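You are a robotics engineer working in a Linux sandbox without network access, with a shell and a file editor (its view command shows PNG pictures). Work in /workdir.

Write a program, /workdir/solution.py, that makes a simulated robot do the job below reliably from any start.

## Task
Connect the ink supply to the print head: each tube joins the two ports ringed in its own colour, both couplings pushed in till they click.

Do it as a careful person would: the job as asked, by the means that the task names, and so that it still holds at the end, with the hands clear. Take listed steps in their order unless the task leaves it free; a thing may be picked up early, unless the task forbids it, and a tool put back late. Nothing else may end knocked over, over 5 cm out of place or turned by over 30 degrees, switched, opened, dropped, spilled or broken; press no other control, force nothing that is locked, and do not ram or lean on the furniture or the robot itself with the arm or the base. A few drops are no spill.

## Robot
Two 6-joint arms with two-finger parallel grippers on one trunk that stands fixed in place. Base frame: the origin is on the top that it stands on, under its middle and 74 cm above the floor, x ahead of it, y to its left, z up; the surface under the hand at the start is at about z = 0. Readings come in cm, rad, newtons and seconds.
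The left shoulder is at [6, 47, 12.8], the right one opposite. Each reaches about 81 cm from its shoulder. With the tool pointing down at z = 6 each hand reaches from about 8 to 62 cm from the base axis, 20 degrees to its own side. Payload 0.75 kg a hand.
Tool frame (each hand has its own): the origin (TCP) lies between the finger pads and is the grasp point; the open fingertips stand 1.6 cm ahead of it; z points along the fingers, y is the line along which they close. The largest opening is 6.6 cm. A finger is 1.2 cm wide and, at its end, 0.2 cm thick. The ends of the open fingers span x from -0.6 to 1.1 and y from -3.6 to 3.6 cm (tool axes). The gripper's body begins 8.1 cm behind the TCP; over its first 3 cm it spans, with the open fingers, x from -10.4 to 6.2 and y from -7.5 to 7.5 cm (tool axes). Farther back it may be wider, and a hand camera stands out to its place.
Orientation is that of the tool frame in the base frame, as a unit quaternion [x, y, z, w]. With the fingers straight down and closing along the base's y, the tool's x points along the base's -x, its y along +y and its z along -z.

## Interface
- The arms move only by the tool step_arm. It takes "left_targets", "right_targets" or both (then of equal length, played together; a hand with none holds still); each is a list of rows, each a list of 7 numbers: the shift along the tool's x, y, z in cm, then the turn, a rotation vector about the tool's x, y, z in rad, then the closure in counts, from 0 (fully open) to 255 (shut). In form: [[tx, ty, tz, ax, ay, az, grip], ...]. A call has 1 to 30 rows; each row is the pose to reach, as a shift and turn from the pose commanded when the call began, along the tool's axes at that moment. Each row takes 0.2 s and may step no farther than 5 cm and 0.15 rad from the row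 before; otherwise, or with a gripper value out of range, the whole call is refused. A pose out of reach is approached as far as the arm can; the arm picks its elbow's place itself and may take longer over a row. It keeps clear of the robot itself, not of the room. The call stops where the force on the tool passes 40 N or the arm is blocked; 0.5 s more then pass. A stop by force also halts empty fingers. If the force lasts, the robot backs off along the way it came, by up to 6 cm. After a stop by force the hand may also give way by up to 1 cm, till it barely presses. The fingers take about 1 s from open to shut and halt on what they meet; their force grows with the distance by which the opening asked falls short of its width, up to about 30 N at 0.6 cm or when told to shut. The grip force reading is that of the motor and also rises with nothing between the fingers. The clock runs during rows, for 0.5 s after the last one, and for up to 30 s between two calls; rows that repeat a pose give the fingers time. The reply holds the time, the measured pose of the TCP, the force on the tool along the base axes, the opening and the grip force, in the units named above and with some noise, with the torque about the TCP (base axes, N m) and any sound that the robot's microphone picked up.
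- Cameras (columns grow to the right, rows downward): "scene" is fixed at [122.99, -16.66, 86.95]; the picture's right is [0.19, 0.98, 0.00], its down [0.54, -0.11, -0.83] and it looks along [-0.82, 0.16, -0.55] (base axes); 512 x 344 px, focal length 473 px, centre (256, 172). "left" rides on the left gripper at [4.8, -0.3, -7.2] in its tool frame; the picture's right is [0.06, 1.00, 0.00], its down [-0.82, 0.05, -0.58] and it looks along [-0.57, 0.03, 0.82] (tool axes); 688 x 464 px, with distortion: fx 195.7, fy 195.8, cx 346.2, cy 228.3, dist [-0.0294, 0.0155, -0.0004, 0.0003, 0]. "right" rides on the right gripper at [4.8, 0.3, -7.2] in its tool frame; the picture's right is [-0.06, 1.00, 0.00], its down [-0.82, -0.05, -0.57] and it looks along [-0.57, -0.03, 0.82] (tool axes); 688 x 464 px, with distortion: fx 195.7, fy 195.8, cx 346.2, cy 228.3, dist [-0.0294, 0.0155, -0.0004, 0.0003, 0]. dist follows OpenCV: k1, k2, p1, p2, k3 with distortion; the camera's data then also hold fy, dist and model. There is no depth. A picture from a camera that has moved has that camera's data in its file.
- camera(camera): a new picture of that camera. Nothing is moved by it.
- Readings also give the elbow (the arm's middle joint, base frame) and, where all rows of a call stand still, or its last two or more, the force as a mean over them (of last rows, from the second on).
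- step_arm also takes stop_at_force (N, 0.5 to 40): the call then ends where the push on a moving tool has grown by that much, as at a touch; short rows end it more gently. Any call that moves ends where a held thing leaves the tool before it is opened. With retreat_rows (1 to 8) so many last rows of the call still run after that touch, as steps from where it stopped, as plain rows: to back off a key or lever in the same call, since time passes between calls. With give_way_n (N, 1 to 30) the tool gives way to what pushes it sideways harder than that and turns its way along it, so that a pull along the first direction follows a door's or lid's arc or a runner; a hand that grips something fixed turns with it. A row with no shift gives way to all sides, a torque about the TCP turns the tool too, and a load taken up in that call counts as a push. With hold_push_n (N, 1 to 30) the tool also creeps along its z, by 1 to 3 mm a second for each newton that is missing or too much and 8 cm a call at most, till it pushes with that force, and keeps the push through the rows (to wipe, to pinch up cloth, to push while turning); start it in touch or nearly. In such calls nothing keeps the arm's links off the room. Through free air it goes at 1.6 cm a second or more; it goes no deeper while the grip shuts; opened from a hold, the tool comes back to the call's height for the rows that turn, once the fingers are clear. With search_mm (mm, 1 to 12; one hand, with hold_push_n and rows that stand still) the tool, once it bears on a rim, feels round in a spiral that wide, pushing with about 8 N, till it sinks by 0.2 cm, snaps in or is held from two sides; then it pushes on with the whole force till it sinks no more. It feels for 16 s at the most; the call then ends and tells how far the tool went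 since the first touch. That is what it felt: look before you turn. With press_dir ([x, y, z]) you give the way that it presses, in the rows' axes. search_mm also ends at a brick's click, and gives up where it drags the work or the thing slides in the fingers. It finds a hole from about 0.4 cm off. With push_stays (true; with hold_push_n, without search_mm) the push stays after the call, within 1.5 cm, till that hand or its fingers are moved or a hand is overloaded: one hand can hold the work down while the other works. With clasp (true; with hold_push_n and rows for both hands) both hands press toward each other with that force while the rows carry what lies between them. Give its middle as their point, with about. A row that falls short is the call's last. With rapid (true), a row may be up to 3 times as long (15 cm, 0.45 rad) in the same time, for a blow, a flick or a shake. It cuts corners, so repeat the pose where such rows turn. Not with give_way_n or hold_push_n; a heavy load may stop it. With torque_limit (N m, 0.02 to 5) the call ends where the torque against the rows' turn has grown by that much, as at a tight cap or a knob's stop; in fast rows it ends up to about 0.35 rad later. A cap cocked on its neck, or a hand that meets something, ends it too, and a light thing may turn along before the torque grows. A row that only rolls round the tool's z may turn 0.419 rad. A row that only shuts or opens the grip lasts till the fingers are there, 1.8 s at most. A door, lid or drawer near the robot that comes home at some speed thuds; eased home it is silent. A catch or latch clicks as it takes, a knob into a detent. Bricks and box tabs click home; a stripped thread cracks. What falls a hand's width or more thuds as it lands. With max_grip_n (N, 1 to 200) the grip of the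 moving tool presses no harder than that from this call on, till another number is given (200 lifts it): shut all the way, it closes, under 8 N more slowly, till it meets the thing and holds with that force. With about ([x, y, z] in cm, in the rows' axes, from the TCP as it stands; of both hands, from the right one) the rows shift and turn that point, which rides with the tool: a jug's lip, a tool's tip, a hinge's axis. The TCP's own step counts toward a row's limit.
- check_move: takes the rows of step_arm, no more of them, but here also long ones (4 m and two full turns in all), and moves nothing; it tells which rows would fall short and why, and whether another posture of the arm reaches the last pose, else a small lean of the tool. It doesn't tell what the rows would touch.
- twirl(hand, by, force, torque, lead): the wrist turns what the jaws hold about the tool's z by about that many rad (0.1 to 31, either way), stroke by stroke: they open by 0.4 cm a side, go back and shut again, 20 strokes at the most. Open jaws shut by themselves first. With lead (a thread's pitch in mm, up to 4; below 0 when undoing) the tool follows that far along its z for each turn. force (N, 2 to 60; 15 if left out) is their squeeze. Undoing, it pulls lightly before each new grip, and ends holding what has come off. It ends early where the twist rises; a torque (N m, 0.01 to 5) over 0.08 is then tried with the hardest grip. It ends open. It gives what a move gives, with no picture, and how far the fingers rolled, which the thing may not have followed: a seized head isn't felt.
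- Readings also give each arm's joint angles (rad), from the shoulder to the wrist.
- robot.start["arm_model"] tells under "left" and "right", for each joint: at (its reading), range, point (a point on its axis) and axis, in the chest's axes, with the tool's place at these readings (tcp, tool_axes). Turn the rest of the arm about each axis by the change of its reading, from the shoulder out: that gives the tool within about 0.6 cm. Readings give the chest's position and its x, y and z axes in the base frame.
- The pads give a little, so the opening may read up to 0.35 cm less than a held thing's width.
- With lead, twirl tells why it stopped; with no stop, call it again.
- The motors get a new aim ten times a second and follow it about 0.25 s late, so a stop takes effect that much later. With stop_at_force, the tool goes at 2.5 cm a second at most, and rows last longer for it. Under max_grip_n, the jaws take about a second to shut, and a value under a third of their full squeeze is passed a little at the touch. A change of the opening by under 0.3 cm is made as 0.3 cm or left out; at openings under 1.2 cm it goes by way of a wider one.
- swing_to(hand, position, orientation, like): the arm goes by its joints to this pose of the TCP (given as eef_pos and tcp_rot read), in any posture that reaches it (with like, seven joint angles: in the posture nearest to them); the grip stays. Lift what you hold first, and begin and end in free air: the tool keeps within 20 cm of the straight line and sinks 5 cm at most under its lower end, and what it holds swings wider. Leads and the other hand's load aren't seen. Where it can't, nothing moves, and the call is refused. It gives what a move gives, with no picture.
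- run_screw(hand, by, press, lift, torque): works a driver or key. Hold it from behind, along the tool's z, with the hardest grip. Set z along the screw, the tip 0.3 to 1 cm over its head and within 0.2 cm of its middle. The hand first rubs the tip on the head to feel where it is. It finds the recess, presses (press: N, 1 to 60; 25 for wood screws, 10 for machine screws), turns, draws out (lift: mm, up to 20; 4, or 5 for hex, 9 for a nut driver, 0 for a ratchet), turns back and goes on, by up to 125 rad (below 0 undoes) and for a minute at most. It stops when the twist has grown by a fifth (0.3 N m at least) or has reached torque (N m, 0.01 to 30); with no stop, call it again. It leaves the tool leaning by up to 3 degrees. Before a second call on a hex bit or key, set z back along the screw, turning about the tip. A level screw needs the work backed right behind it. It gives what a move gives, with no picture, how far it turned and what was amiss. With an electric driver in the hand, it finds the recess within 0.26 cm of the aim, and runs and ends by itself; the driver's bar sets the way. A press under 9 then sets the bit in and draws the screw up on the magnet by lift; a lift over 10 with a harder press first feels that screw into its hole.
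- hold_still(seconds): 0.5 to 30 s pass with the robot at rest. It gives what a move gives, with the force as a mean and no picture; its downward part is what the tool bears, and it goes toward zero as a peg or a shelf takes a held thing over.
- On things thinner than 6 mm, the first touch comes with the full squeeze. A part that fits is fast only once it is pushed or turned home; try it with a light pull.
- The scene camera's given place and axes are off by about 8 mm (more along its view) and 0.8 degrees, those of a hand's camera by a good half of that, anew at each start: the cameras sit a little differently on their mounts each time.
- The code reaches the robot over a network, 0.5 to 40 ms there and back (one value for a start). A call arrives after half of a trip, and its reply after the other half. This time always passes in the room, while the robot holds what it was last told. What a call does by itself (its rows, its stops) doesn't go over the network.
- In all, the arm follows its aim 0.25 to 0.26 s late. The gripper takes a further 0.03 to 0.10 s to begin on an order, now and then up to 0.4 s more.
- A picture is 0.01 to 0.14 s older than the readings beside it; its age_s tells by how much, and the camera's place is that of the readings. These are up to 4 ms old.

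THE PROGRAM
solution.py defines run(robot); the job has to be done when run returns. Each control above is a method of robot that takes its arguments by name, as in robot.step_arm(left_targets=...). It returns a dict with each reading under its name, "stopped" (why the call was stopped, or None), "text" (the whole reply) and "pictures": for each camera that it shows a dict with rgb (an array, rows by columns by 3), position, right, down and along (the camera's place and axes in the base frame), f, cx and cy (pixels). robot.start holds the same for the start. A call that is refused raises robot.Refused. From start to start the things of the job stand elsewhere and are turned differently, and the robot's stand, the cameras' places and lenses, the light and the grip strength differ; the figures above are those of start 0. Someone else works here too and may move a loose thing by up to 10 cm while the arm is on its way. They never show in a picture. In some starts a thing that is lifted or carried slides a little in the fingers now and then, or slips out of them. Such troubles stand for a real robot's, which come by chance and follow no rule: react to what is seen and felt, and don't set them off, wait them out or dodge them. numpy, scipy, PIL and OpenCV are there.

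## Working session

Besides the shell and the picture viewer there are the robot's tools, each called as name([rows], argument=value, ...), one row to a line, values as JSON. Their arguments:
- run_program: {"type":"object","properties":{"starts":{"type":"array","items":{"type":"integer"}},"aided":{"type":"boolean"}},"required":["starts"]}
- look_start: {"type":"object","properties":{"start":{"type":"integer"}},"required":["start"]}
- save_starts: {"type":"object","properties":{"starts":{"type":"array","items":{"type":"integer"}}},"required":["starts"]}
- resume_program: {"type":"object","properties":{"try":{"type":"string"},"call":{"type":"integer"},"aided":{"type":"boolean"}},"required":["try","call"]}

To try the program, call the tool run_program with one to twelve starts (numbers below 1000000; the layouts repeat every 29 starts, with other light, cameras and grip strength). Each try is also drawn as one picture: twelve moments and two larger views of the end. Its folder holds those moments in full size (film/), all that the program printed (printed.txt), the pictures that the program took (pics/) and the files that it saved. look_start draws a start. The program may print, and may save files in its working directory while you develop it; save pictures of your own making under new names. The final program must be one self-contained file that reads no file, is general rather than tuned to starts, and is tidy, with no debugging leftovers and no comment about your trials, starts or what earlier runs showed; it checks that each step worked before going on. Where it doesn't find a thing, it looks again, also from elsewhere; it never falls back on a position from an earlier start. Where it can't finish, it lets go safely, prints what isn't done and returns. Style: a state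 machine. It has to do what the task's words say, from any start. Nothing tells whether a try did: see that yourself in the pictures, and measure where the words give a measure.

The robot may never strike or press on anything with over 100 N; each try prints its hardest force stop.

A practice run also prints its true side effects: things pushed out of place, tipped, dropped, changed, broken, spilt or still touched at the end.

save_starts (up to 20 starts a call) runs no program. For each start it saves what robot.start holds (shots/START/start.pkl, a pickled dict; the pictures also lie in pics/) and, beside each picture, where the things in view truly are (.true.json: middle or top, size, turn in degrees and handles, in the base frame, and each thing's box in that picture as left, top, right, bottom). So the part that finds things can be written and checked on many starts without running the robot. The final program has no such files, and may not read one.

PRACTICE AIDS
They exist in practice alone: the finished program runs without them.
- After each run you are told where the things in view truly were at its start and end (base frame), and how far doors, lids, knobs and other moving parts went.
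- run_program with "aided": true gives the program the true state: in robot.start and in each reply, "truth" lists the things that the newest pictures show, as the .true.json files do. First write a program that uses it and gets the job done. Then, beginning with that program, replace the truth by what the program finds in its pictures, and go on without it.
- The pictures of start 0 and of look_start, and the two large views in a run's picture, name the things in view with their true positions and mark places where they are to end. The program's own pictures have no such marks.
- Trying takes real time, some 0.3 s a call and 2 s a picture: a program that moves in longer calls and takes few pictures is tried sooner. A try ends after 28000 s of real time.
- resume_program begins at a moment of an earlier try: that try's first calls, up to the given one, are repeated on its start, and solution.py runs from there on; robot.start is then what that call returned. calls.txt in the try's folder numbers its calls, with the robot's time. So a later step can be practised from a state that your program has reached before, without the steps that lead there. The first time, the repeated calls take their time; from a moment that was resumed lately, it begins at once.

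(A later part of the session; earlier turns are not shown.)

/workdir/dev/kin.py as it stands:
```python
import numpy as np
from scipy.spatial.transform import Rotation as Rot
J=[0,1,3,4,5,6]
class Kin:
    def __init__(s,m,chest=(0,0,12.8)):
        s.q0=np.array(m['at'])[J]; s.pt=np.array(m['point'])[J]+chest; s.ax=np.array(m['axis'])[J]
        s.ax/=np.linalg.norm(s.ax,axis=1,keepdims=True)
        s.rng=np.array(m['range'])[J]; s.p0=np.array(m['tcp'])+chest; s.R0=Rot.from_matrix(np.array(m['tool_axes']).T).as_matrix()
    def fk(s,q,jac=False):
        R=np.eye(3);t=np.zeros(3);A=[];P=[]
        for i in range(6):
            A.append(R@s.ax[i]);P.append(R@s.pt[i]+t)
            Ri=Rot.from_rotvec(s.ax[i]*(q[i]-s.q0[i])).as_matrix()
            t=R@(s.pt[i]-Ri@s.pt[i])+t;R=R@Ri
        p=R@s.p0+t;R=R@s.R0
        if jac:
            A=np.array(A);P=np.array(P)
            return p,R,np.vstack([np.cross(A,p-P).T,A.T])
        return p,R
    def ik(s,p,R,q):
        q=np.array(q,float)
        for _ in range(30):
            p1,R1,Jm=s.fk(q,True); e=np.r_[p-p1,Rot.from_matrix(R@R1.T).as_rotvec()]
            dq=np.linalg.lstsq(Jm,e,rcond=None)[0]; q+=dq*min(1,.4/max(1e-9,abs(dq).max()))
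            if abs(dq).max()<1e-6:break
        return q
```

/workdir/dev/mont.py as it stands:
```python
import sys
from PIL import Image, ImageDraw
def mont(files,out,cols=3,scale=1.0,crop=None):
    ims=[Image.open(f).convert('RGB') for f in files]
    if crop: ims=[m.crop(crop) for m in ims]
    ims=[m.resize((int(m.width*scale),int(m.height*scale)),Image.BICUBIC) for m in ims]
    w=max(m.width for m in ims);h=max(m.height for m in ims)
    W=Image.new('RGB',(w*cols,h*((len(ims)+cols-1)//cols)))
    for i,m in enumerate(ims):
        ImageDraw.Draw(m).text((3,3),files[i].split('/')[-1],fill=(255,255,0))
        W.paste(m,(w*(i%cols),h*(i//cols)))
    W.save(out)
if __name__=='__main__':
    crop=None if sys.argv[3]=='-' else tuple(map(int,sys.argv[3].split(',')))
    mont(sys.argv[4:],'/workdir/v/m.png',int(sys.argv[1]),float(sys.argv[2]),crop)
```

```bash
cd /workdir; cat > dev/vis.py <<'EOF'
import numpy as np, cv2
from scipy.spatial.transform import Rotation as Rot
from scipy.optimize import least_squares
from scipy import ndimage as ndi
class Cam:
    def __init__(s,p,pos=None,R=None):
        s.p=p; s.pos=np.array(p['position'],float) if pos is None else pos
        s.R=Rot.from_matrix(np.column_stack([p['right'],p['down'],p['along']])).as_matrix() if R is None else R
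        s.f=np.array([p['f'],p.get('fy',p['f'])]); s.c=np.array([p['cx'],p['cy']]); s.k=np.array(p.get('dist',np.zeros(5)),float)
    def moved(s,v): return Cam(s.p,s.pos+v[:3],Rot.from_rotvec(v[3:6]).as_matrix()@s.R)
    def proj(s,X):
        d=(X-s.pos)@s.R; z=np.maximum(d[...,2],1e-3); x=d[...,0]/z;y=d[...,1]/z
        r2=np.minimum(x*x+y*y,6); k=s.k; g=1+r2*(k[0]+r2*(k[1]+r2*k[4]))
        return np.stack([x*g+2*k[2]*x*y+k[3]*(r2+2*x*x),y*g+k[2]*(r2+2*y*y)+2*k[3]*x*y],-1)*s.f+s.c
    def ray(s,uv):
        t=(np.asarray(uv,float)-s.c)/s.f; n=t.copy(); k=s.k
        for _ in range(12):
            x,y=n[...,0],n[...,1];r2=x*x+y*y;g=1+r2*(k[0]+r2*(k[1]+r2*k[4]))
            n=(t-np.stack([2*k[2]*x*y+k[3]*(r2+2*x*x),k[2]*(r2+2*y*y)+2*k[3]*x*y],-1))/g[...,None]
        return np.concatenate([n,np.ones_like(n[...,:1])],-1)@s.R.T
def sample(img,uv):
    sh=uv.shape[:-1]; u=uv.reshape(-1,2)
    o=np.stack([ndi.map_coordinates(img[...,c],[u[:,1],u[:,0]],order=1,mode='nearest') for c in range(img.shape[2])],-1)
    return o.reshape(*sh,-1)
def chroma(rgb):
    f=rgb.astype(np.float32)+8; n=f/f.sum(-1,keepdims=True); r,g,b=n[...,0],n[...,1],n[...,2]
    return {'blue':np.minimum(b-r-.10,b-g+.02)*1.0,'pink':np.minimum(r-g-.14,b-g-.01),'yellow':np.minimum(g-b-.19,r-b-.19),'green':np.minimum(g-r-.08,g-b-.08)}
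def discs(rgb):
    out=[]
    for c,f in chroma(cv2.GaussianBlur(rgb,(0,0),.6)).items():
        m=ndi.binary_fill_holes(f>0).astype(np.uint8)
        for k in cv2.findContours(m,cv2.RETR_EXTERNAL,cv2.CHAIN_APPROX_NONE)[0]:
            a=cv2.contourArea(k)
            if a<50 or len(k)<12: continue
            e=cv2.fitEllipse(k); ea=np.pi*e[1][0]*e[1][1]/4
            if abs(a/ea-1)<.05 and min(e[1])>5: out.append((c,np.array(e[0]),e[1]))
    return out
ROWS={'right':(['black','blue','pink','yellow','white','green'],-27.78,4.5),'left':(['pink','black','white','blue','green','yellow'],5.47,3.8)}
def outline(cam,img,P,rad,reach):
    th=np.linspace(0,2*np.pi,40,endpoint=False); e=np.stack([0*th,np.cos(th),np.sin(th)],-1)
    X=P[:,None]+rad*e; u=cam.proj(X); t=cam.proj(P[:,None]+rad*np.roll(e,-1,0))-cam.proj(P[:,None]+rad*np.roll(e,1,0))
    n=np.stack([t[...,1],-t[...,0]],-1); n/=np.linalg.norm(n,axis=-1,keepdims=True)
    n*=np.sign(((u-cam.proj(P)[:,None])*n).sum(-1))[...,None]
    s=np.arange(-reach,reach+.01,.25); prof=sample(img,u[:,:,None]+s[:,None]*n[:,:,None])
    cin=np.median(sample(img,cam.proj(P[:,None]+.65*rad*e)),1); cout=np.median(sample(img,cam.proj(P[:,None]+1.25*rad*e)),1)
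    d=cin-cout; dn=np.linalg.norm(d,axis=-1); a=((prof-cout[:,None,None])*d[:,None,None]).sum(-1)/dn[:,None,None]**2
    k=4
    ok=(abs(a[...,:k].mean(-1)-1)<.3)&(abs(a[...,-k:].mean(-1))<.3)&(dn[:,None]>45)
    H,W=img.shape[:2]; ok&=(u[...,0]>5)&(u[...,0]<W-5)&(u[...,1]>5)&(u[...,1]<H-5)
    cr=np.argmax(a<.5,-1).clip(1); a1=np.take_along_axis(a,cr[...,None],-1)[...,0];a0=np.take_along_axis(a,cr[...,None]-1,-1)[...,0]
    off=s[cr-1]+.25*(a0-.5)/np.maximum(a0-a1,1e-3)
    i,j=np.nonzero(ok)
    return i,e[j],(u+off[...,None]*n)[ok],n[ok]
EOF
cat > dev/an2.py <<'EOF'
import pickle,sys
sys.path.insert(0,'dev')
from kin import *
from vis import *
np.set_printoptions(precision=2,suppress=True,linewidth=200)
run=sys.argv[1]
L,M,am=pickle.load(open(run+'/log.pkl','rb'))
res=[]
for l in L:
    h=l['cam'];cam=Cam(l['pic']);names,y0,pt=ROWS[h]
    P=np.array([[15.9,y0+pt*i,4.2] for i in range(6)])
    ds=discs(l['pic']['rgb']);U=cam.proj(P);m=[]
    for i,n in enumerate(names):
        c=[(np.linalg.norm(d[1]-U[i]),tuple(d[1])) for d in ds if d[0]==n]
        if c and min(c)[0]<35:m.append((i,min(c)[1]))
    if len(m)<3: print('few');continue
    I=[a for a,b in m];V=np.array([b for a,b in m])
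    r=least_squares(lambda v:np.r_[(cam.moved(v).proj(P[I])-V).ravel()/1.5,v[:3]/.7,v[3:]/.06],np.zeros(6),loss='soft_l1')
    v=np.r_[r.x,1.4,0];img=l['pic']['rgb'].astype(np.float32)
    for reach in(4,3,2.5):
        i,e,u,n=outline(cam.moved(v),img,P,v[6],reach)
        r=least_squares(lambda v:np.r_[(((cam.moved(v).proj(P[i]+v[6]*e)-u)*n).sum(-1)+v[7])/.25,v[:3]/1.5,v[3:6]/.1,v[7]/.01],v,loss='soft_l1');v=r.x
    cov=np.linalg.inv(r.jac.T@r.jac)
    c=cam.moved(v);Rt=Rot.from_quat(l['read'][h+'_tcp_rot']).as_matrix()
    tcp=np.array(l['read'][h+'_eef_pos']);dR=Rot.from_rotvec(v[3:6]).as_matrix()
    print(h[0],len(i),'rms %.2f'%(np.median(abs(r.fun))*.25),'dcam',v[:3],'drot',np.degrees(v[3:6]),'tool',np.degrees(Rt.T@v[3:6]),'dtcp',c.pos+dR@(tcp-cam.pos)-tcp,'rad %.3f'%v[6],'sd',np.degrees(np.sqrt(np.diag(cov))[3:6]))
    res.append(dict(h=h,l=l,P=P,i=i,e=e,u=u,n=n,v=v))
pickle.dump(res,open(run+'/edges.pkl','wb'))
EOF
python3 dev/an2.py runs/004_start11; python3 dev/an2.py runs/004_start28 | awk 'NR%2==0'
```

```text
few
l 200 rms 0.09 dcam [1.31 1.03 1.36] drot [-3.08  4.92 -0.13] tool [3.56 3.31 3.17] dtcp [0.58 0.57 1.45] rad 1.450 sd [0.07 0.25 0.07]
few
l 200 rms 0.07 dcam [1.03 0.93 1.52] drot [-2.87  3.94 -0.51] tool [2.86 3.35 2.16] dtcp [0.44 0.51 1.63] rad 1.441 sd [0.1  0.19 0.06]
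few
l 200 rms 0.11 dcam [1.01 1.05 1.59] drot [-3.3   3.07 -0.56] tool [1.86 3.79 1.65] dtcp [0.54 0.57 1.69] rad 1.446 sd [0.08 0.2  0.06]
l 200 rms 0.09 dcam [1.09 0.8  1.48] drot [-2.89  4.32  0.37] tool [3.71 2.91 2.21] dtcp [0.45 0.37 1.59] rad 1.445 sd [0.07 0.18 0.05]
l 200 rms 0.08 dcam [1.06 1.   1.56] drot [-3.12  3.69 -0.76] tool [2.2  3.75 2.26] dtcp [0.5  0.55 1.63] rad 1.445 sd [0.1  0.22 0.07]
l 200 rms 0.07 dcam [0.62 0.87 1.45] drot [-3.87  2.98  0.06] tool [2.76 3.82 1.29] dtcp [0.17 0.29 1.48] rad 1.447 sd [0.09 0.16 0.05]
l 120 rms 0.07 dcam [1.22 0.28 1.  ] drot [-0.07  5.65 -0.65] tool [3.01 3.29 3.53] dtcp [0.39 0.27 1.07] rad 1.431 sd [0.36 0.25 0.18]
l 185 rms 0.11 dcam [1.33 0.61 1.4 ] drot [-0.91  5.38 -0.4 ] tool [3.17 2.87 3.42] dtcp [0.54 0.48 1.42] rad 1.445 sd [0.11 0.21 0.07]
few
l 200 rms 0.07 dcam [1.06 1.12 1.27] drot [-3.6   4.43  0.23] tool [4.29 2.81 2.51] dtcp [0.41 0.58 1.42] rad 1.445 sd [0.08 0.23 0.07]
few
l 196 rms 0.13 dcam [0.91 0.68 1.62] drot [-2.85  3.45  0.51] tool [2.14 3.9  0.7 ] dtcp [0.4  0.25 1.64] rad 1.456 sd [0.05 0.11 0.03]
l 198 rms 0.13 dcam [0.9  0.67 1.57] drot [-2.84  3.38  0.59] tool [2.17 3.84 0.62] dtcp [0.39 0.23 1.59] rad 1.460 sd [0.04 0.1  0.02]
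l 197 rms 0.13 dcam [0.87 0.68 1.58] drot [-2.91  3.29  0.66] tool [2.27 3.76 0.67] dtcp [0.38 0.24 1.61] rad 1.462 sd [0.04 0.1  0.02]
l 197 rms 0.12 dcam [0.9  0.66 1.58] drot [-2.91  3.48  0.67] tool [2.26 3.94 0.63] dtcp [0.38 0.22 1.61] rad 1.460 sd [0.04 0.1  0.02]
r 236 rms 0.22 dcam [-0.21  0.29 -0.92] drot [-1.41 -0.31  1.81] tool [ 2.08 -0.62 -0.8 ] dtcp [-0.16  0.08 -0.92] rad 1.441 sd [0.09 0.22 0.08]
r 148 rms 0.12 dcam [-0.25  0.17 -0.81] drot [-1.14 -0.56  2.06] tool [ 1.8  -0.96 -1.3 ] dtcp [-0.15  0.   -0.81] rad 1.447 sd [0.08 0.18 0.08]
r 237 rms 0.13 dcam [-0.3   0.19 -0.77] drot [-1.66  0.11  2.29] tool [ 2.69  0.46 -0.74] dtcp [-0.3  -0.09 -0.76] rad 1.436 sd [0.04 0.13 0.03]
r 240 rms 0.17 dcam [-0.32  0.49 -0.69] drot [-1.77 -0.1   2.27] tool [ 2.77 -0.14 -0.76] dtcp [-0.32  0.21 -0.7 ] rad 1.443 sd [0.08 0.23 0.07]
few
r 220 rms 0.20 dcam [-0.36  0.29 -0.89] drot [-1.58 -0.17  2.  ] tool [ 2.48 -0.26 -0.57] dtcp [-0.32  0.02 -0.89] rad 1.438 sd [0.05 0.2  0.06]
r 236 rms 0.14 dcam [-0.13  0.41 -0.79] drot [-1.76  0.42  2.35] tool [ 2.84  0.28 -0.81] dtcp [-0.19  0.13 -0.78] rad 1.435 sd [0.07 0.18 0.06]
r 236 rms 0.22 dcam [-0.17  0.13 -0.98] drot [-1.4   0.06  2.22] tool [ 2.37 -0.22 -1.08] dtcp [-0.15 -0.08 -0.96] rad 1.435 sd [0.05 0.14 0.03]
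r 227 rms 0.17 dcam [-0.29  0.4  -0.62] drot [-2.27  0.05  1.92] tool [ 2.95  0.32 -0.19] dtcp [-0.25  0.05 -0.55] rad 1.441 sd [0.08 0.2  0.07]
few
few
few
few
r 158 rms 0.11 dcam [-0.35  0.   -0.55] drot [-2.13 -0.6   1.5 ] tool [ 2.55  0.8  -0.18] dtcp [-0.22 -0.29 -0.49] rad 1.445 sd [0.08 0.15 0.07]
r 224 rms 0.22 dcam [-0.21  0.12 -0.85] drot [-1.41  0.1   2.48] tool [ 2.58  0.08 -1.21] dtcp [-0.2  -0.1  -0.83] rad 1.432 sd [0.03 0.1  0.02]
r 229 rms 0.20 dcam [-0.2   0.11 -0.9 ] drot [-1.32  0.06  2.4 ] tool [ 2.46  0.05 -1.22] dtcp [-0.19 -0.1  -0.88] rad 1.435 sd [0.03 0.1  0.02]
r 229 rms 0.18 dcam [-0.22  0.11 -0.88] drot [-1.4   0.08  2.41] tool [ 2.52  0.07 -1.19] dtcp [-0.21 -0.1  -0.87] rad 1.436 sd [0.03 0.09 0.02]
r 223 rms 0.21 dcam [-0.24  0.12 -0.9 ] drot [-1.38  0.1   2.43] tool [ 2.53  0.07 -1.19] dtcp [-0.23 -0.1  -0.89] rad 1.431 sd [0.03 0.1  0.02]
l 200 rms 0.13 dcam [-0.18 -0.04 -0.37] drot [ 0.48 -0.84  2.15] tool [ 0.81 -0.61 -2.13] dtcp [-0.07 -0.01 -0.38] rad 1.454 sd [0.06 0.21 0.06]
l 200 rms 0.10 dcam [-0.19 -0.09 -0.26] drot [ 0.53 -0.5   2.35] tool [ 0.84 -0.69 -2.21] dtcp [-0.09 -0.03 -0.27] rad 1.446 sd [0.08 0.16 0.05]
l 200 rms 0.13 dcam [-0.11 -0.04 -0.27] drot [0.71 0.21 2.38] tool [ 0.9  -0.23 -2.32] dtcp [-0.11  0.04 -0.28] rad 1.452 sd [0.06 0.17 0.05]
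l 200 rms 0.11 dcam [-0.15 -0.05 -0.28] drot [ 0.66 -0.29  2.33] tool [ 0.84 -0.46 -2.24] dtcp [-0.1   0.03 -0.28] rad 1.448 sd [0.08 0.19 0.06]
l 144 rms 0.08 dcam [-0.3  -0.17 -0.4 ] drot [-0.02 -1.41  1.79] tool [ 0.33 -0.84 -2.09] dtcp [-0.12 -0.18 -0.4 ] rad 1.444 sd [0.18 0.2  0.1 ]
few
l 138 rms 0.12 dcam [-0.18 -0.04 -0.35] drot [ 0.43 -1.29  2.01] tool [ 0.54 -0.8  -2.23] dtcp [-0.03  0.01 -0.35] rad 1.459 sd [0.1  0.18 0.09]
l 192 rms 0.11 dcam [-0.16 -0.02 -0.24] drot [ 0.49 -0.26  2.52] tool [ 1.03 -0.42 -2.33] dtcp [-0.12  0.05 -0.24] rad 1.463 sd [0.04 0.09 0.02]
l 187 rms 0.10 dcam [-0.16 -0.   -0.2 ] drot [ 0.5  -0.33  2.52] tool [ 1.06 -0.47 -2.32] dtcp [-0.12  0.07 -0.2 ] rad 1.467 sd [0.03 0.08 0.02]
r 215 rms 0.15 dcam [ 0.68 -0.76  0.85] drot [ 1.79  2.54 -1.06] tool [-1.09  3.04  0.6 ] dtcp [ 0.29 -0.49  0.85] rad 1.440 sd [0.06 0.2  0.06]
r 240 rms 0.17 dcam [ 0.67 -0.52  0.87] drot [ 1.99  2.38 -0.58] tool [-1.81  2.56 -0.34] dtcp [ 0.32 -0.22  0.91] rad 1.432 sd [0.11 0.26 0.09]
r 234 rms 0.13 dcam [ 0.78 -0.85  0.87] drot [ 1.85  2.63 -0.88] tool [-1.86  2.75 -0.33] dtcp [ 0.39 -0.56  0.91] rad 1.440 sd [0.06 0.21 0.06]
r 236 rms 0.18 dcam [ 0.8  -0.56  0.71] drot [ 1.29  3.19 -1.19] tool [-1.24  3.38  0.51] dtcp [ 0.31 -0.36  0.71] rad 1.434 sd [0.06 0.16 0.04]
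r 169 rms 0.11 dcam [ 0.45 -0.46  0.57] drot [ 1.06  2.42 -1.7 ] tool [-3.07  0.61  0.21] dtcp [ 0.1  -0.29  0.59] rad 1.444 sd [0.06 0.19 0.07]
few
r 194 rms 0.15 dcam [ 0.45 -0.43  0.53] drot [ 0.85  2.62 -1.53] tool [-2.73  1.54 -0.27] dtcp [ 0.03 -0.31  0.48] rad 1.446 sd [0.08 0.17 0.07]
r 194 rms 0.14 dcam [ 0.79 -0.41  0.66] drot [ 1.16  3.16 -1.67] tool [-1.9   3.16  0.73] dtcp [ 0.31 -0.22  0.67] rad 1.440 sd [0.06 0.12 0.04]
r 191 rms 0.15 dcam [ 0.77 -0.41  0.67] drot [ 1.18  3.02 -1.73] tool [-1.94  3.03  0.71] dtcp [ 0.31 -0.22  0.69] rad 1.442 sd [0.05 0.12 0.04]/workdir/dev/vis.py:46: RuntimeWarning: invalid value encountered in divide
  d=cin-cout; dn=np.linalg.norm(d,axis=-1); a=((prof-cout[:,None,None])*d[:,None,None]).sum(-1)/dn[:,None,None]**2
```

```bash
cd /workdir; cat > dev/an3.py <<'EOF'
import pickle,sys
sys.path.insert(0,'dev')
from kin import *
from vis import *
np.set_printoptions(precision=2,suppress=True,linewidth=200)
for run in sys.argv[1:]:
  L,M,am=pickle.load(open(run+'/log.pkl','rb'))
  E=pickle.load(open(run+'/edges.pkl','rb'))
  for h in('left','right'):
    K=Kin(am[h]);Es=[e for e in E if e['h']==h]
    Q=np.array([np.array(e['l']['read'][h+'_joint angles'])[J] for e in Es]);qm=Q.mean(0)
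    pre=[]
    for e,q in zip(Es,Q):
        p,R,Jm=K.fk(q,True); rd=e['l']['read']
        Rt=Rot.from_quat(rd[h+'_tcp_rot']).as_matrix();pt=np.array(rd[h+'_eef_pos'])
        tg=Jm[2]+np.cross(Jm[3:].T,-R[:,2]*12)[:,2]
        Jm2=Jm.copy();Jm2[:3]/=100
        pre.append((Cam(e['l']['pic']),pt,Rt,Jm,q-qm,tg/30,Jm2.T@np.r_[rd[h+'_contact_force'],rd[h+'_wrist_torque']]))
    def cam(v,k,mode):
        c,pt,Rt,Jm,dq,tg,tau=pre[k]
        d=v[:6].copy()
        if mode==1:d+=v[14:20]*dq
        if mode==2:d+=v[14:20]*tg
        if mode==3:d+=v[14:20]*tau/3
        t=Jm@d;dR=Rot.from_rotvec(t[3:]).as_matrix()
        pos=pt+t[:3]+dR@(c.pos-pt+Rt@v[6:9])
        return Cam(c.p,pos,dR@Rot.from_rotvec(Rt@v[9:12]).as_matrix()@c.R)
    for mode in(0,1,2,3):
        def f(v):
            return np.concatenate([((cam(v,k,mode).proj(e['P'][e['i']]+v[12]*e['e'])-e['u'])*e['n']).sum(-1)+v[13] for k,e in enumerate(Es)])
        v=np.zeros(20);v[12]=1.45
        r=least_squares(lambda v:np.r_[f(v)/3,v[:6]/.04,v[6:9]/.4,v[9:12]/.008,v[14:]/.03],v)
        v=r.x
        ds=np.array([np.r_[cam(v,k,mode).pos-pre[k][0].moved(e['v']).pos,np.degrees(Rot.from_matrix(cam(v,k,mode).R@pre[k][0].moved(e['v']).R.T).as_rotvec())] for k,e in enumerate(Es)])
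        print(run[-2:],h,mode,'rms %.2f'%f(v).std(),'dq',np.degrees(v[:6]),'mount',v[6:9],np.degrees(v[9:12]),v[12:14],np.degrees(v[14:]) if mode else '','res',ds.std(0))
EOF
python3 dev/an3.py runs/004_start11 runs/004_start28
```

```text
11 left 0 rms 0.40 dq [-1.97 -0.94  0.22  3.15  1.8  -2.79] mount [ 0.04  0.21 -0.6 ] [0.22 0.5  0.08] [ 1.46 -0.03]  res [0.09 0.13 0.13 0.33 0.15 0.18]
11 left 1 rms 0.36 dq [-2.05 -0.56  0.44  3.26  1.88 -3.07] mount [ 0.1   0.12 -0.8 ] [0.39 0.28 0.12] [ 1.47 -0.15] [ 0.27 -0.54 -0.42  0.92 -0.38 -0.09] res [0.07 0.12 0.1  0.28 0.14 0.16]
11 left 2 rms 0.35 dq [-1.92 -1.03  0.95  3.03  2.19 -2.65] mount [-0.06  0.18 -0.56] [0.19 0.41 0.09] [ 1.46 -0.03] [-0.   -0.13  1.23  1.35  0.3  -0.  ] res [0.08 0.13 0.13 0.32 0.17 0.21]
11 left 3 rms 0.39 dq [-1.97 -0.9   0.15  3.09  1.88 -2.79] mount [ 0.09  0.2  -0.6 ] [0.25 0.39 0.09] [ 1.46 -0.  ] [ 0.17  0.17 -0.02  0.17 -0.01 -0.25] res [0.1  0.13 0.13 0.34 0.16 0.19]
11 right 0 rms 0.49 dq [ 0.42  0.1  -0.05 -1.81  0.65 -0.55] mount [-0.36  0.43  0.6 ] [ 0.31  0.82 -0.11] [ 1.44 -0.08]  res [0.05 0.09 0.07 0.13 0.2  0.13]
11 right 1 rms 0.46 dq [ 0.61  0.56  0.13 -1.82  0.56 -0.66] mount [-0.23  0.41  0.24] [ 0.04  0.38 -0.11] [ 1.44 -0.09] [-0.28 -0.38 -0.22  0.79  0.29 -0.17] res [0.05 0.07 0.09 0.15 0.24 0.12]
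11 right 2 rms 0.47 dq [ 0.49  0.67 -0.36 -1.97  0.71 -0.58] mount [-0.35  0.42  0.49] [ 0.14  0.5  -0.11] [ 1.43 -0.07] [ 0.    0.23 -0.32  2.24  1.3  -0.  ] res [0.05 0.09 0.07 0.14 0.2  0.12]
11 right 3 rms 0.46 dq [ 0.43  0.05  0.04 -1.85  0.55 -0.56] mount [-0.36  0.45  0.57] [ 0.33  0.9  -0.12] [ 1.44 -0.08] [-0.08  0.03  0.02 -0.1   0.02  0.46] res [0.06 0.09 0.07 0.12 0.19 0.13]
28 left 0 rms 0.45 dq [ 0.32 -0.26  0.34  0.15 -0.67  2.41] mount [-0.08  0.17  0.14] [ 0.24 -0.46 -0.09] [ 1.47 -0.04]  res [0.03 0.07 0.06 0.17 0.1  0.07]
28 left 1 rms 0.41 dq [ 0.18 -0.03  0.33  0.35 -0.59  2.2 ] mount [-0.09  0.15  0.08] [ 0.19 -0.4  -0.09] [ 1.47 -0.13] [ 0.61  0.05 -0.02  0.28 -0.15  0.01] res [0.03 0.04 0.04 0.14 0.11 0.06]
28 left 2 rms 0.42 dq [ 0.28 -0.82  0.16  0.25 -0.81  2.42] mount [-0.11  0.17  0.21] [ 0.21 -0.28 -0.09] [ 1.46 -0.03] [ 0.   -0.21 -0.46 -1.39 -0.65 -0.  ] res [0.04 0.07 0.06 0.17 0.1  0.06]
28 left 3 rms 0.43 dq [ 0.33 -0.24  0.29  0.16 -0.62  2.43] mount [-0.1   0.18  0.16] [ 0.26 -0.45 -0.1 ] [ 1.47 -0.06] [ 0.05 -0.1  -0.02  0.16  0.    0.77] res [0.03 0.07 0.07 0.16 0.12 0.07]
28 right 0 rms 0.59 dq [-1.73 -0.92  0.47  2.96  1.08 -0.81] mount [-0.36 -0.16 -0.03] [ 0.48  0.35 -0.02] [ 1.46 -0.31]  res [0.1  0.15 0.08 0.25 0.25 0.29]
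28 right 1 rms 0.55 dq [-1.67 -0.65  0.51  2.95  1.11 -0.86] mount [-0.32 -0.16 -0.17] [ 0.31  0.27 -0.06] [ 1.46 -0.33] [-0.03 -0.25 -0.24  0.38 -0.22 -0.11] res [0.08 0.15 0.09 0.26 0.25 0.29]
28 right 2 rms 0.55 dq [-1.68 -0.36  0.77  2.8   1.46 -0.84] mount [-0.31 -0.15 -0.12] [ 0.31  0.16 -0.06] [ 1.46 -0.29] [-0.    0.14  0.59  1.71 -1.13  0.  ] res [0.09 0.15 0.08 0.26 0.23 0.29]
28 right 3 rms 0.58 dq [-1.71 -0.86  0.45  2.97  1.09 -0.81] mount [-0.34 -0.16 -0.04] [ 0.46  0.31 -0.02] [ 1.46 -0.29] [ 0.05 -0.   -0.03  0.09  0.03  1.14] res [0.09 0.15 0.08 0.25 0.25 0.29]
```

```bash
cd /workdir; cat > dev/base2.py <<'EOF'
import time,pickle
D=np.radians
LO=np.array([-3,-21,-6,-5,-7,-5])*1e-3; HI=np.array([3,7,14,5,7,5])*1e-3
def tool_rot(heading, tilt, roll=0.):
    h=np.array([np.cos(heading),np.sin(heading),0.]); u=np.array([0,0,1.])
    x=h*np.cos(tilt)+u*np.sin(tilt); z=h*np.sin(tilt)-u*np.cos(tilt)
    return Rot.from_rotvec(h*roll).as_matrix()@np.column_stack([x,np.cross(z,x),z])
class Rig:
    def __init__(s,robot,off):
        s.r=robot; s.last=robot.start; s.grip={'left':0,'right':0}; s.log=[]; s.off=off
        s.K={h:Kin(robot.start['arm_model'][h]) for h in s.grip}
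        s.qc={h:s.q(h) for h in s.grip}
    def q(s,h):
        return s.K[h].ik(np.array(s.last[h+'_eef_pos']),Rot.from_quat(s.last[h+'_tcp_rot']).as_matrix(),np.array(s.last[h+'_joint angles'])[J])
    def pose(s,h): return s.K[h].fk(s.q(h)+s.off[h])
    def call(s,h,rows,**kw):
        t=time.time()
        s.last=s.r.step_arm(**{h+'_targets':rows},**kw); s.rt=time.time()-t
    def show(s,h,tag,p=None):
        p1,R1=s.pose(h);L=s.last
        extra=[l for l in L['text'].split('\n') if not l.startswith(('left','right','time','chest'))]
        print(tag,h[0],p1.round(2),'' if p is None else (p1-p).round(2),L['stopped'] or '','F',L[h+'_contact_force'],'op',L[h+'_opening'],L[h+'_grip_force'],'t',L['time'],'rt %.1f'%s.rt,extra)
    def go(s,h,p,R,step=3.0,hold=0,sync=True,**kw):
        K=s.K[h];q=s.q(h);qt=K.ik(np.array(p,float),R,q+s.off[h])-s.off[h]
        dq=qt-q; e=s.qc[h]-q
        if sync: e=np.clip(e,LO,HI)
        qn=qt+np.where(abs(dq)<.0007,e,np.where(dq>0,HI,LO))
        p0,R0=K.fk(q+e);p1,R1=K.fk(qn)
        d=R0.T@(p1-p0); w=Rot.from_matrix(R0.T@R1).as_rotvec()
        n=int(max(1,np.ceil(np.linalg.norm(d)/step),np.ceil(np.linalg.norm(w)/.12)))
        rows=[list(d*k/n)+list(w*k/n)+[s.grip[h]] for k in range(1,n+1)];rows+=rows[-1:]*hold
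        s.call(h,rows,**kw); s.qc[h]=qn; s.show(h,'go',p)
    def still(s,h,n=1,**kw):
        s.call(h,[[0]*6+[s.grip[h]]]*n,**kw); s.show(h,'still')
    def shot(s,c,name=''):
        r=s.r.camera(camera=c)
        p=r['pictures'][c]
        s.log.append(dict(name=name,cam=c,pic=p,truth=r.get('truth'),read={k:v for k,v in s.last.items() if k!='pictures'}))
        if name:
            for t in r.get('truth',[]):
                if t['name']==name+' coupling': print('  truth',t['centre'],t['yaw'],t['tilt'],t['foot_top_z'])
        return p
    def save(s):
        pickle.dump((s.log,None,s.r.start['arm_model']),open('log.pkl','wb'))
def look_rot(cam_pos,target,up=(0,0,1)):
    a=np.array(target,float)-cam_pos;a/=np.linalg.norm(a);r=np.cross(a,up);r/=np.linalg.norm(r);d=np.cross(a,r)
    R=np.column_stack([-.82*d-.572*a,r,-.572*d+.82*a]);R=Rot.from_matrix(R).as_matrix()
    return np.array(cam_pos)-R@[4.8,0,-7.2],R
EOF
cat > dev/e3.py <<'EOF'
def run(robot):
    g=Rig(robot,{'left':D([-1.97,-.94,.22,3.15,1.8,-2.79]),'right':D([.42,.1,-.05,-1.81,.65,-.55])})
    h='left';R=tool_rot(D(90),D(35));c=np.array([30.8,30.9,0])
    g.grip[h]=110
    g.go(h,c+[0,-.7,12],R);g.shot(h,'pink')
    g.go(h,c+[0,-.7,4],R);g.shot(h)
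    g.go(h,c+[0,-.7,2.2],R);g.shot(h)
    g.go(h,c+[0,-.7,1.7],R);g.go(h,c+[0,-.7,1.4],R);g.shot(h)
    g.grip[h]=255;g.still(h);g.shot(h,'pink')
    g.go(h,c+[0,-.7,8],R);g.shot(h,'pink')
    R=tool_rot(D(180),D(35))
    g.go(h,[28,12,8],R);g.shot(h,'pink')
    g.go('right',[26,-12,8],tool_rot(D(90),D(60)));g.shot('right')
    g.go('right',[28,-8,4],tool_rot(D(90),D(25)));g.shot('right')
    g.go('right',[22,-12,12],tool_rot(D(90),D(50)))
    g.go(h,[15.9+2.9+2,5.47,5.2],R);g.go(h,[15.9+2.9+2,5.47,5.2],R);g.shot(h,'pink');g.shot('right');g.shot('scene')
    g.save()
EOF
cat dev/kin.py dev/vis.py dev/base2.py dev/e3.py > solution.py
```

```text
(no output)
```

run_program(starts=[11], aided=true)

```text
start 11: the program ran to its end; ended at 21 s after 25 calls; force stops 0; side effects: il pink tube b is still touched; picture: runs/005_start11/film.png
truly, at the start (base frame, cm): yellow ink tube middle [42.1, -1.0, 0.3]; yellow coupling middle [42.2, -27.2, 0.7], turned -180.0 degrees; yellow coupling middle [42.2, 25.3, 0.7], turned 0.0 degrees; black ink tube middle [38.0, -2.1, 0.3]; black coupling middle [37.9, -28.4, 0.7], turned 180.0 degrees; black coupling middle [38.3, 24.2, 0.7], turned -1.0 degrees; green ink tube middle [35.8, 10.9, 0.3]; green coupling middle [34.8, -15.3, 0.7], turned 178.0 degrees; green coupling middle [36.7, 37.2, 0.7], turned 179.0 degrees; pink ink tube middle [30.8, 4.7, 0.3]; pink coupling middle [30.6, -21.6, 0.7], turned 0.0 degrees; pink coupling middle [30.8, 30.9, 0.7], turned 180.0 degrees; white ink tube middle [21.2, 10.8, 0.3]; white coupling middle [22.5, -15.4, 0.7], turned -164.0 degrees; white coupling middle [19.9, 37.1, 0.7], turned 2.0 degrees; blue ink tube middle [25.4, -1.7, 0.3]
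truly, at the end (base frame, cm): yellow ink tube middle [42.1, -1.0, 0.3]; yellow coupling middle [42.2, -27.2, 0.7], turned -180.0 degrees; yellow coupling middle [42.2, 25.3, 0.7], turned 0.0 degrees; black ink tube middle [38.0, -2.1, 0.3]; black coupling middle [37.8, -28.4, 0.7], turned 180.0 degrees; black coupling middle [38.3, 24.2, 0.7], turned -1.0 degrees; green ink tube middle [36.0, 10.9, 0.3]; green coupling middle [34.9, -15.3, 0.7], turned 177.0 degrees; green coupling middle [36.8, 37.2, 0.7], turned -2.0 degrees; pink ink tube middle [33.0, -5.1, 1.1]; pink coupling middle [29.6, -28.1, 0.7], turned -11.0 degrees; pink coupling middle [20.1, 5.5, 3.9], turned -100.0 degrees; white ink tube middle [21.2, 10.8, 0.3]; white coupling middle [22.5, -15.4, 0.7], turned -164.0 degrees; white coupling middle [19.9, 37.1, 0.7], turned 2.0 degrees; blue ink tube middle [25.4, -1.7, 0.3]
go l [30.59 30.16 11.92] [-0.21 -0.04 -0.08]  F [0.5, -1.3, 4.1] op 3.81 0.0 t 3.5 rt 3.0 []
  truth [30.6, -21.6, 0.7] 0.0 90 [0.0, 1.4]
  truth [30.8, 30.9, 0.7] 180.0 90 [0.0, 1.4]
go l [30.71 30.38  3.93] [-0.09  0.18 -0.07]  F [0.9, -1.2, 5.3] op 3.81 0.2 t 4.7 rt 1.2 []
go l [30.7  30.47  2.1 ] [-0.1   0.27 -0.1 ]  F [0.3, -1.8, 3.7] op 3.81 0.1 t 5.5 rt 0.6 []
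go l [30.72 30.47  1.82] [-0.08  0.27  0.12]  F [-10.3, 10.5, 12.0] op 3.74 0.1 t 6.2 rt 0.8 []
go l [30.74 30.46  1.81] [-0.06  0.26  0.41]  F [-13.2, 12.7, 21.2] op 3.71 0.0 t 6.9 rt 0.6 []
still l [31.27 30.26  1.83]   F [-7.4, 9.2, 19.8] op 1.26 33.0 t 8.1 rt 1.5 []
  truth [30.6, -21.6, 0.7] -1.0 90 [0.0, 1.4]
  truth [31.6, 30.9, 0.7] 170.0 90 [0.0, 1.5]
go l [30.77 29.68  7.65] [-0.03 -0.52 -0.35]  F [0.3, -0.5, -7.1] op 1.26 33.4 t 9.2 rt 2.5 []
  truth [30.6, -21.5, 0.7] -1.0 90 [0.0, 1.4]
  truth [31.2, 30.2, 6.5] 139.0 88 [5.7, 7.3]
go l [27.85 11.86  8.25] [-0.15 -0.14  0.25]  F [-2.8, 4.4, 2.3] op 1.26 33.1 t 12.6 rt 9.9 []
  truth [30.3, -27.4, 0.7] -180.0 90 [-0.3, 1.7]
  truth [27.3, 11.8, 7.0] -89.0 90 [6.2, 7.7]
go r [ 26.05 -12.11   9.  ] [ 0.05 -0.11  1.  ]  F [2.1, 0.3, 4.5] op 6.61 0.0 t 16.3 rt 6.6 []
go r [28.14 -7.92  3.79] [ 0.14  0.08 -0.21]  F [-6.8, -7.5, -0.8] op 6.61 0.1 t 17.9 rt 2.3 []
go r [ 22.25 -12.01  12.22] [ 0.25 -0.01  0.22]  F [4.8, 7.5, -1.8] op 6.61 0.1 t 19.2 rt 2.3 []
go l [20.39  5.64  4.81] [-0.41  0.17 -0.39]  F [-3.2, 5.4, 2.0] op 1.26 33.2 t 20.6 rt 3.8 []
go l [20.77  5.42  5.29] [-0.03 -0.05  0.09]  F [-1.2, -0.1, -6.1] op 1.26 33.2 t 21.3 rt 2.5 []
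  truth [29.6, -28.1, 0.7] -11.0 90 [0.0, 1.4]
  truth [20.1, 5.5, 3.9] -99.0 89 [3.2, 4.7]
```

```bash
cd /workdir; ls runs/005_start11/pics/*.png | tr '\n' ' '; python3 dev/mont.py 3 0.9 - $(ls runs/005_start11/pics/*.png | grep -v 000_)
```

```text
runs/005_start11/pics/000_left.png runs/005_start11/pics/000_right.png runs/005_start11/pics/000_scene.png runs/005_start11/pics/002_left.png runs/005_start11/pics/004_left.png runs/005_start11/pics/007_left.png runs/005_start11/pics/010_left.png runs/005_start11/pics/012_left.png runs/005_start11/pics/014_left.png runs/005_start11/pics/017_left.png runs/005_start11/pics/019_right.png runs/005_start11/pics/022_right.png runs/005_start11/pics/026_left.png runs/005_start11/pics/027_right.png runs/005_start11/pics/028_scene.png 
```

View /workdir/v/m.png

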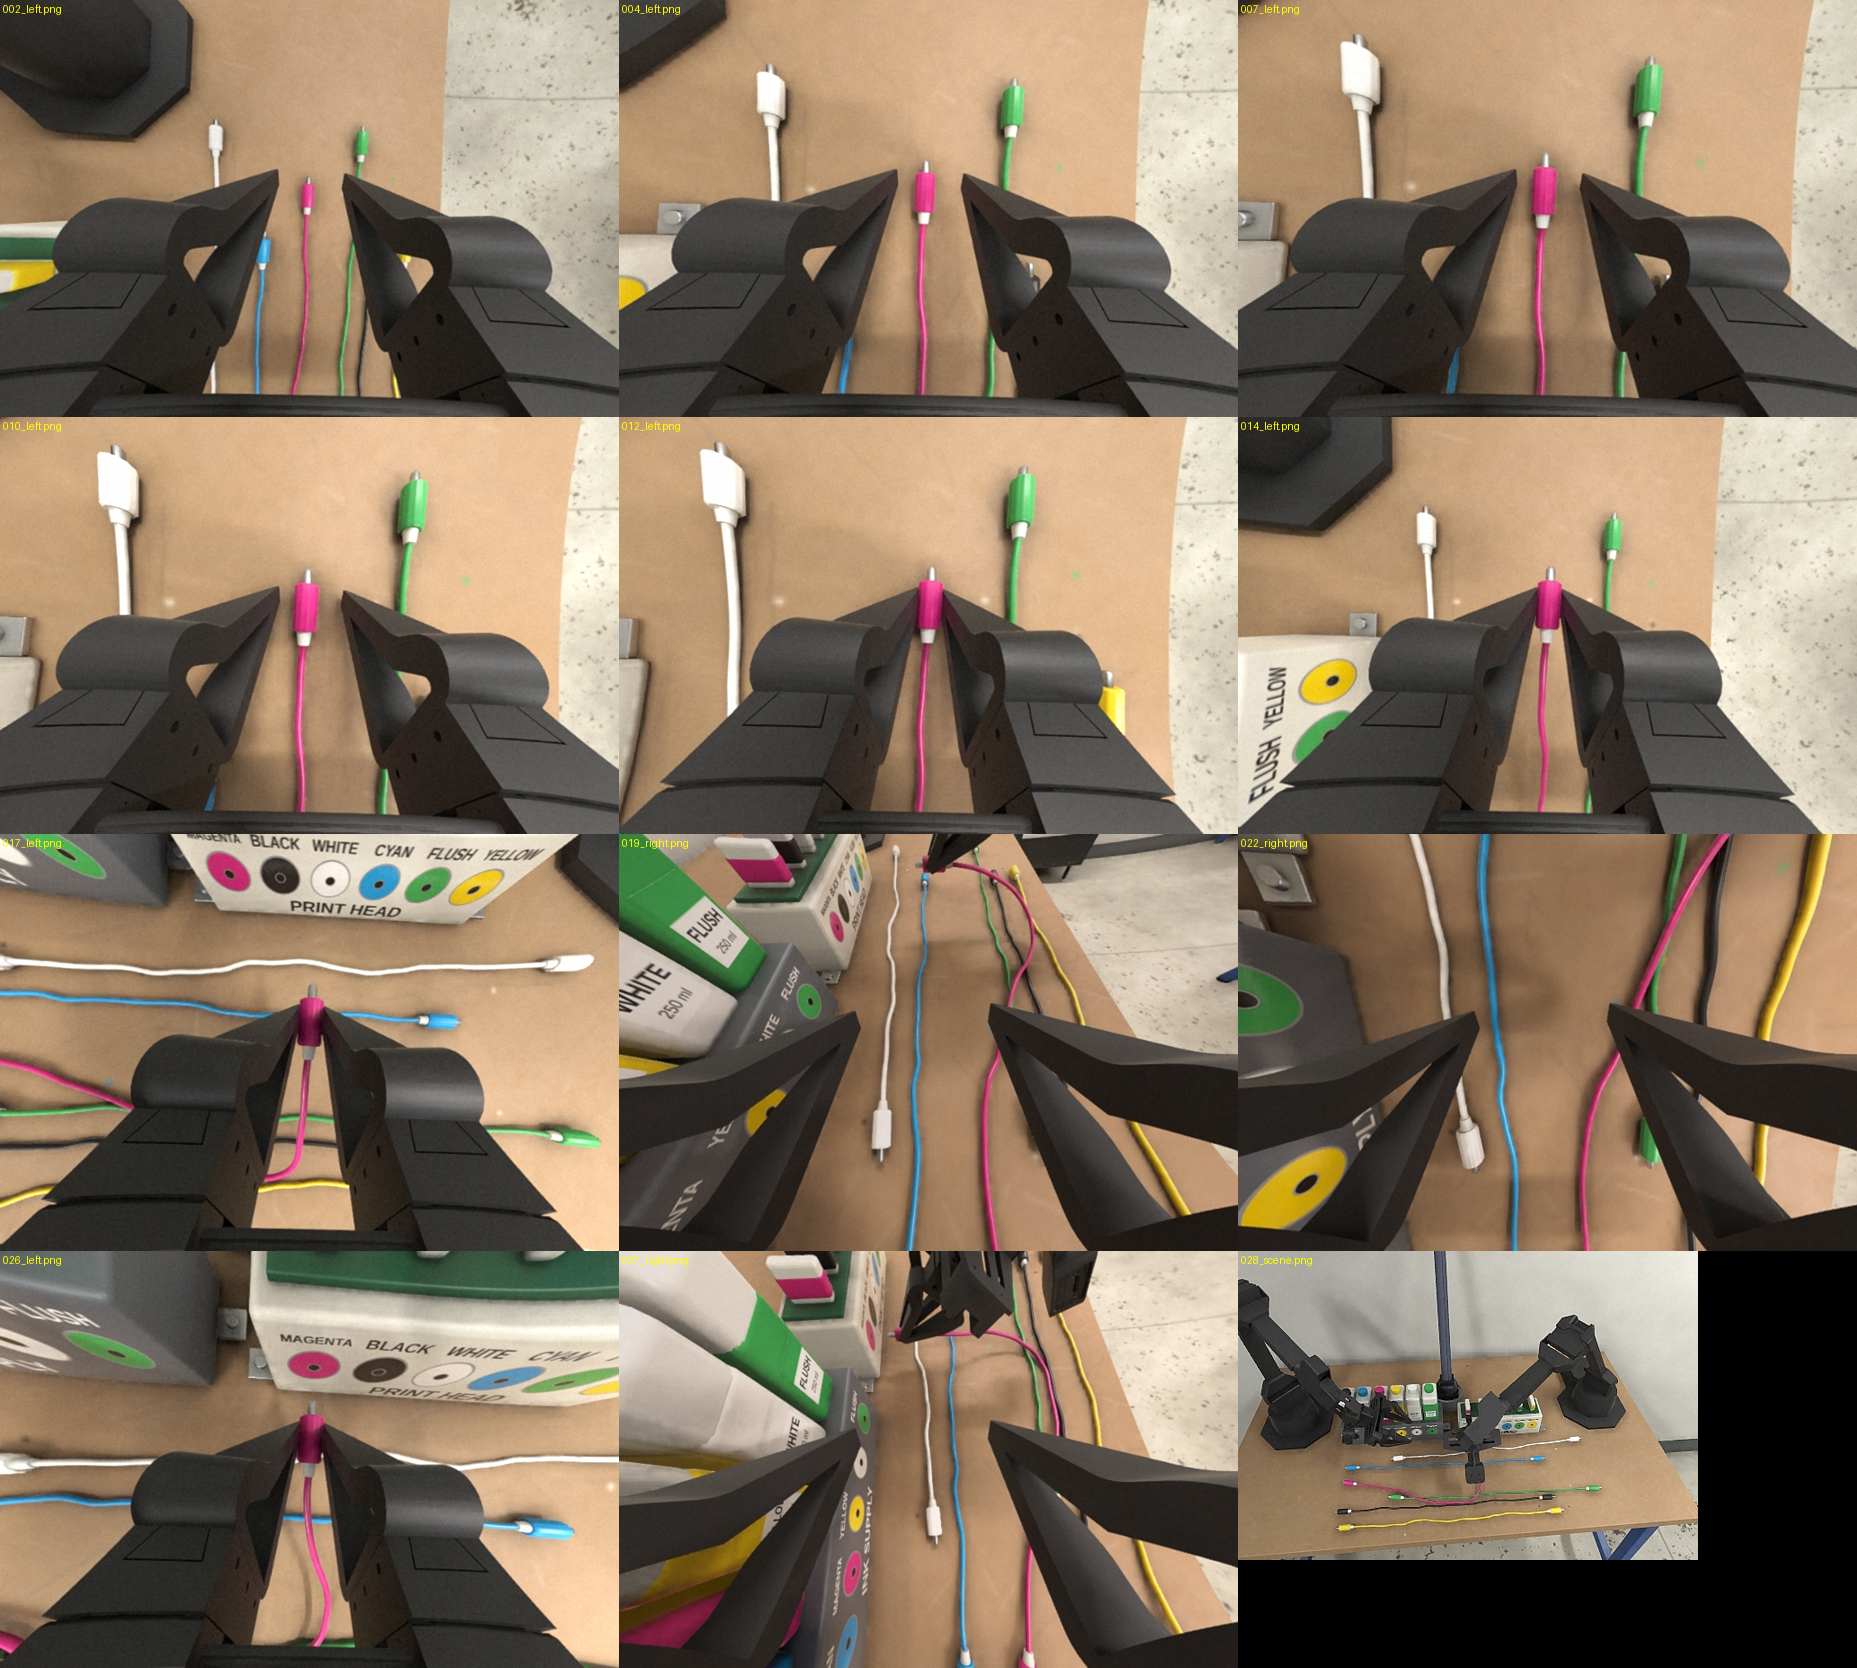

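```bash
cd /workdir; tail -8 runs/005_start11/calls.txt; python3 -c "
import pickle
print('AM=',pickle.load(open('shots/11/start.pkl','rb'))['arm_model'])" > dev/am11.py
cat > dev/e4.py <<'EOF'
def run(robot):
    print(robot.start.keys())
    if 'arm_model' not in robot.start: robot.start['arm_model']=AM
    g=Rig(robot,{'left':D([-1.97,-.94,.22,3.15,1.8,-2.79]),'right':D([.42,.1,-.05,-1.81,.65,-.55])})
    h='left';R=tool_rot(D(180),D(35))
    g.go('right',[21,-12,9],tool_rot(D(90),D(70)))
    p=np.array([15.9+2.9,5.45,5.55])
    g.go(h,p+[1,0,0],R);g.go(h,p+[.4,0,0],R);g.go(h,p+[.4,0,0],R);g.shot(h,'pink');g.shot('right')
    for k in range(9):
        g.go(h,p+[-.25*k,0,0],R)
        if k%2==0:g.shot(h,'pink')
        if abs(g.last['left_contact_force'][0])>30: break
    g.shot('right')
    g.grip[h]=170;g.still(h);g.shot(h,'pink')
    g.go(h,p+[1,0,5],R);g.shot(h,'pink');g.shot('right')
    g.save()
EOF
cat dev/kin.py dev/vis.py dev/base2.py dev/am11.py dev/e4.py > solution.py
```

```text
18 17.9 s step_arm
19 17.9 s camera
20 19.2 s step_arm
21 20.6 s step_arm
22 21.3 s step_arm
23 21.3 s camera
24 21.3 s camera
25 21.4 s camera
```

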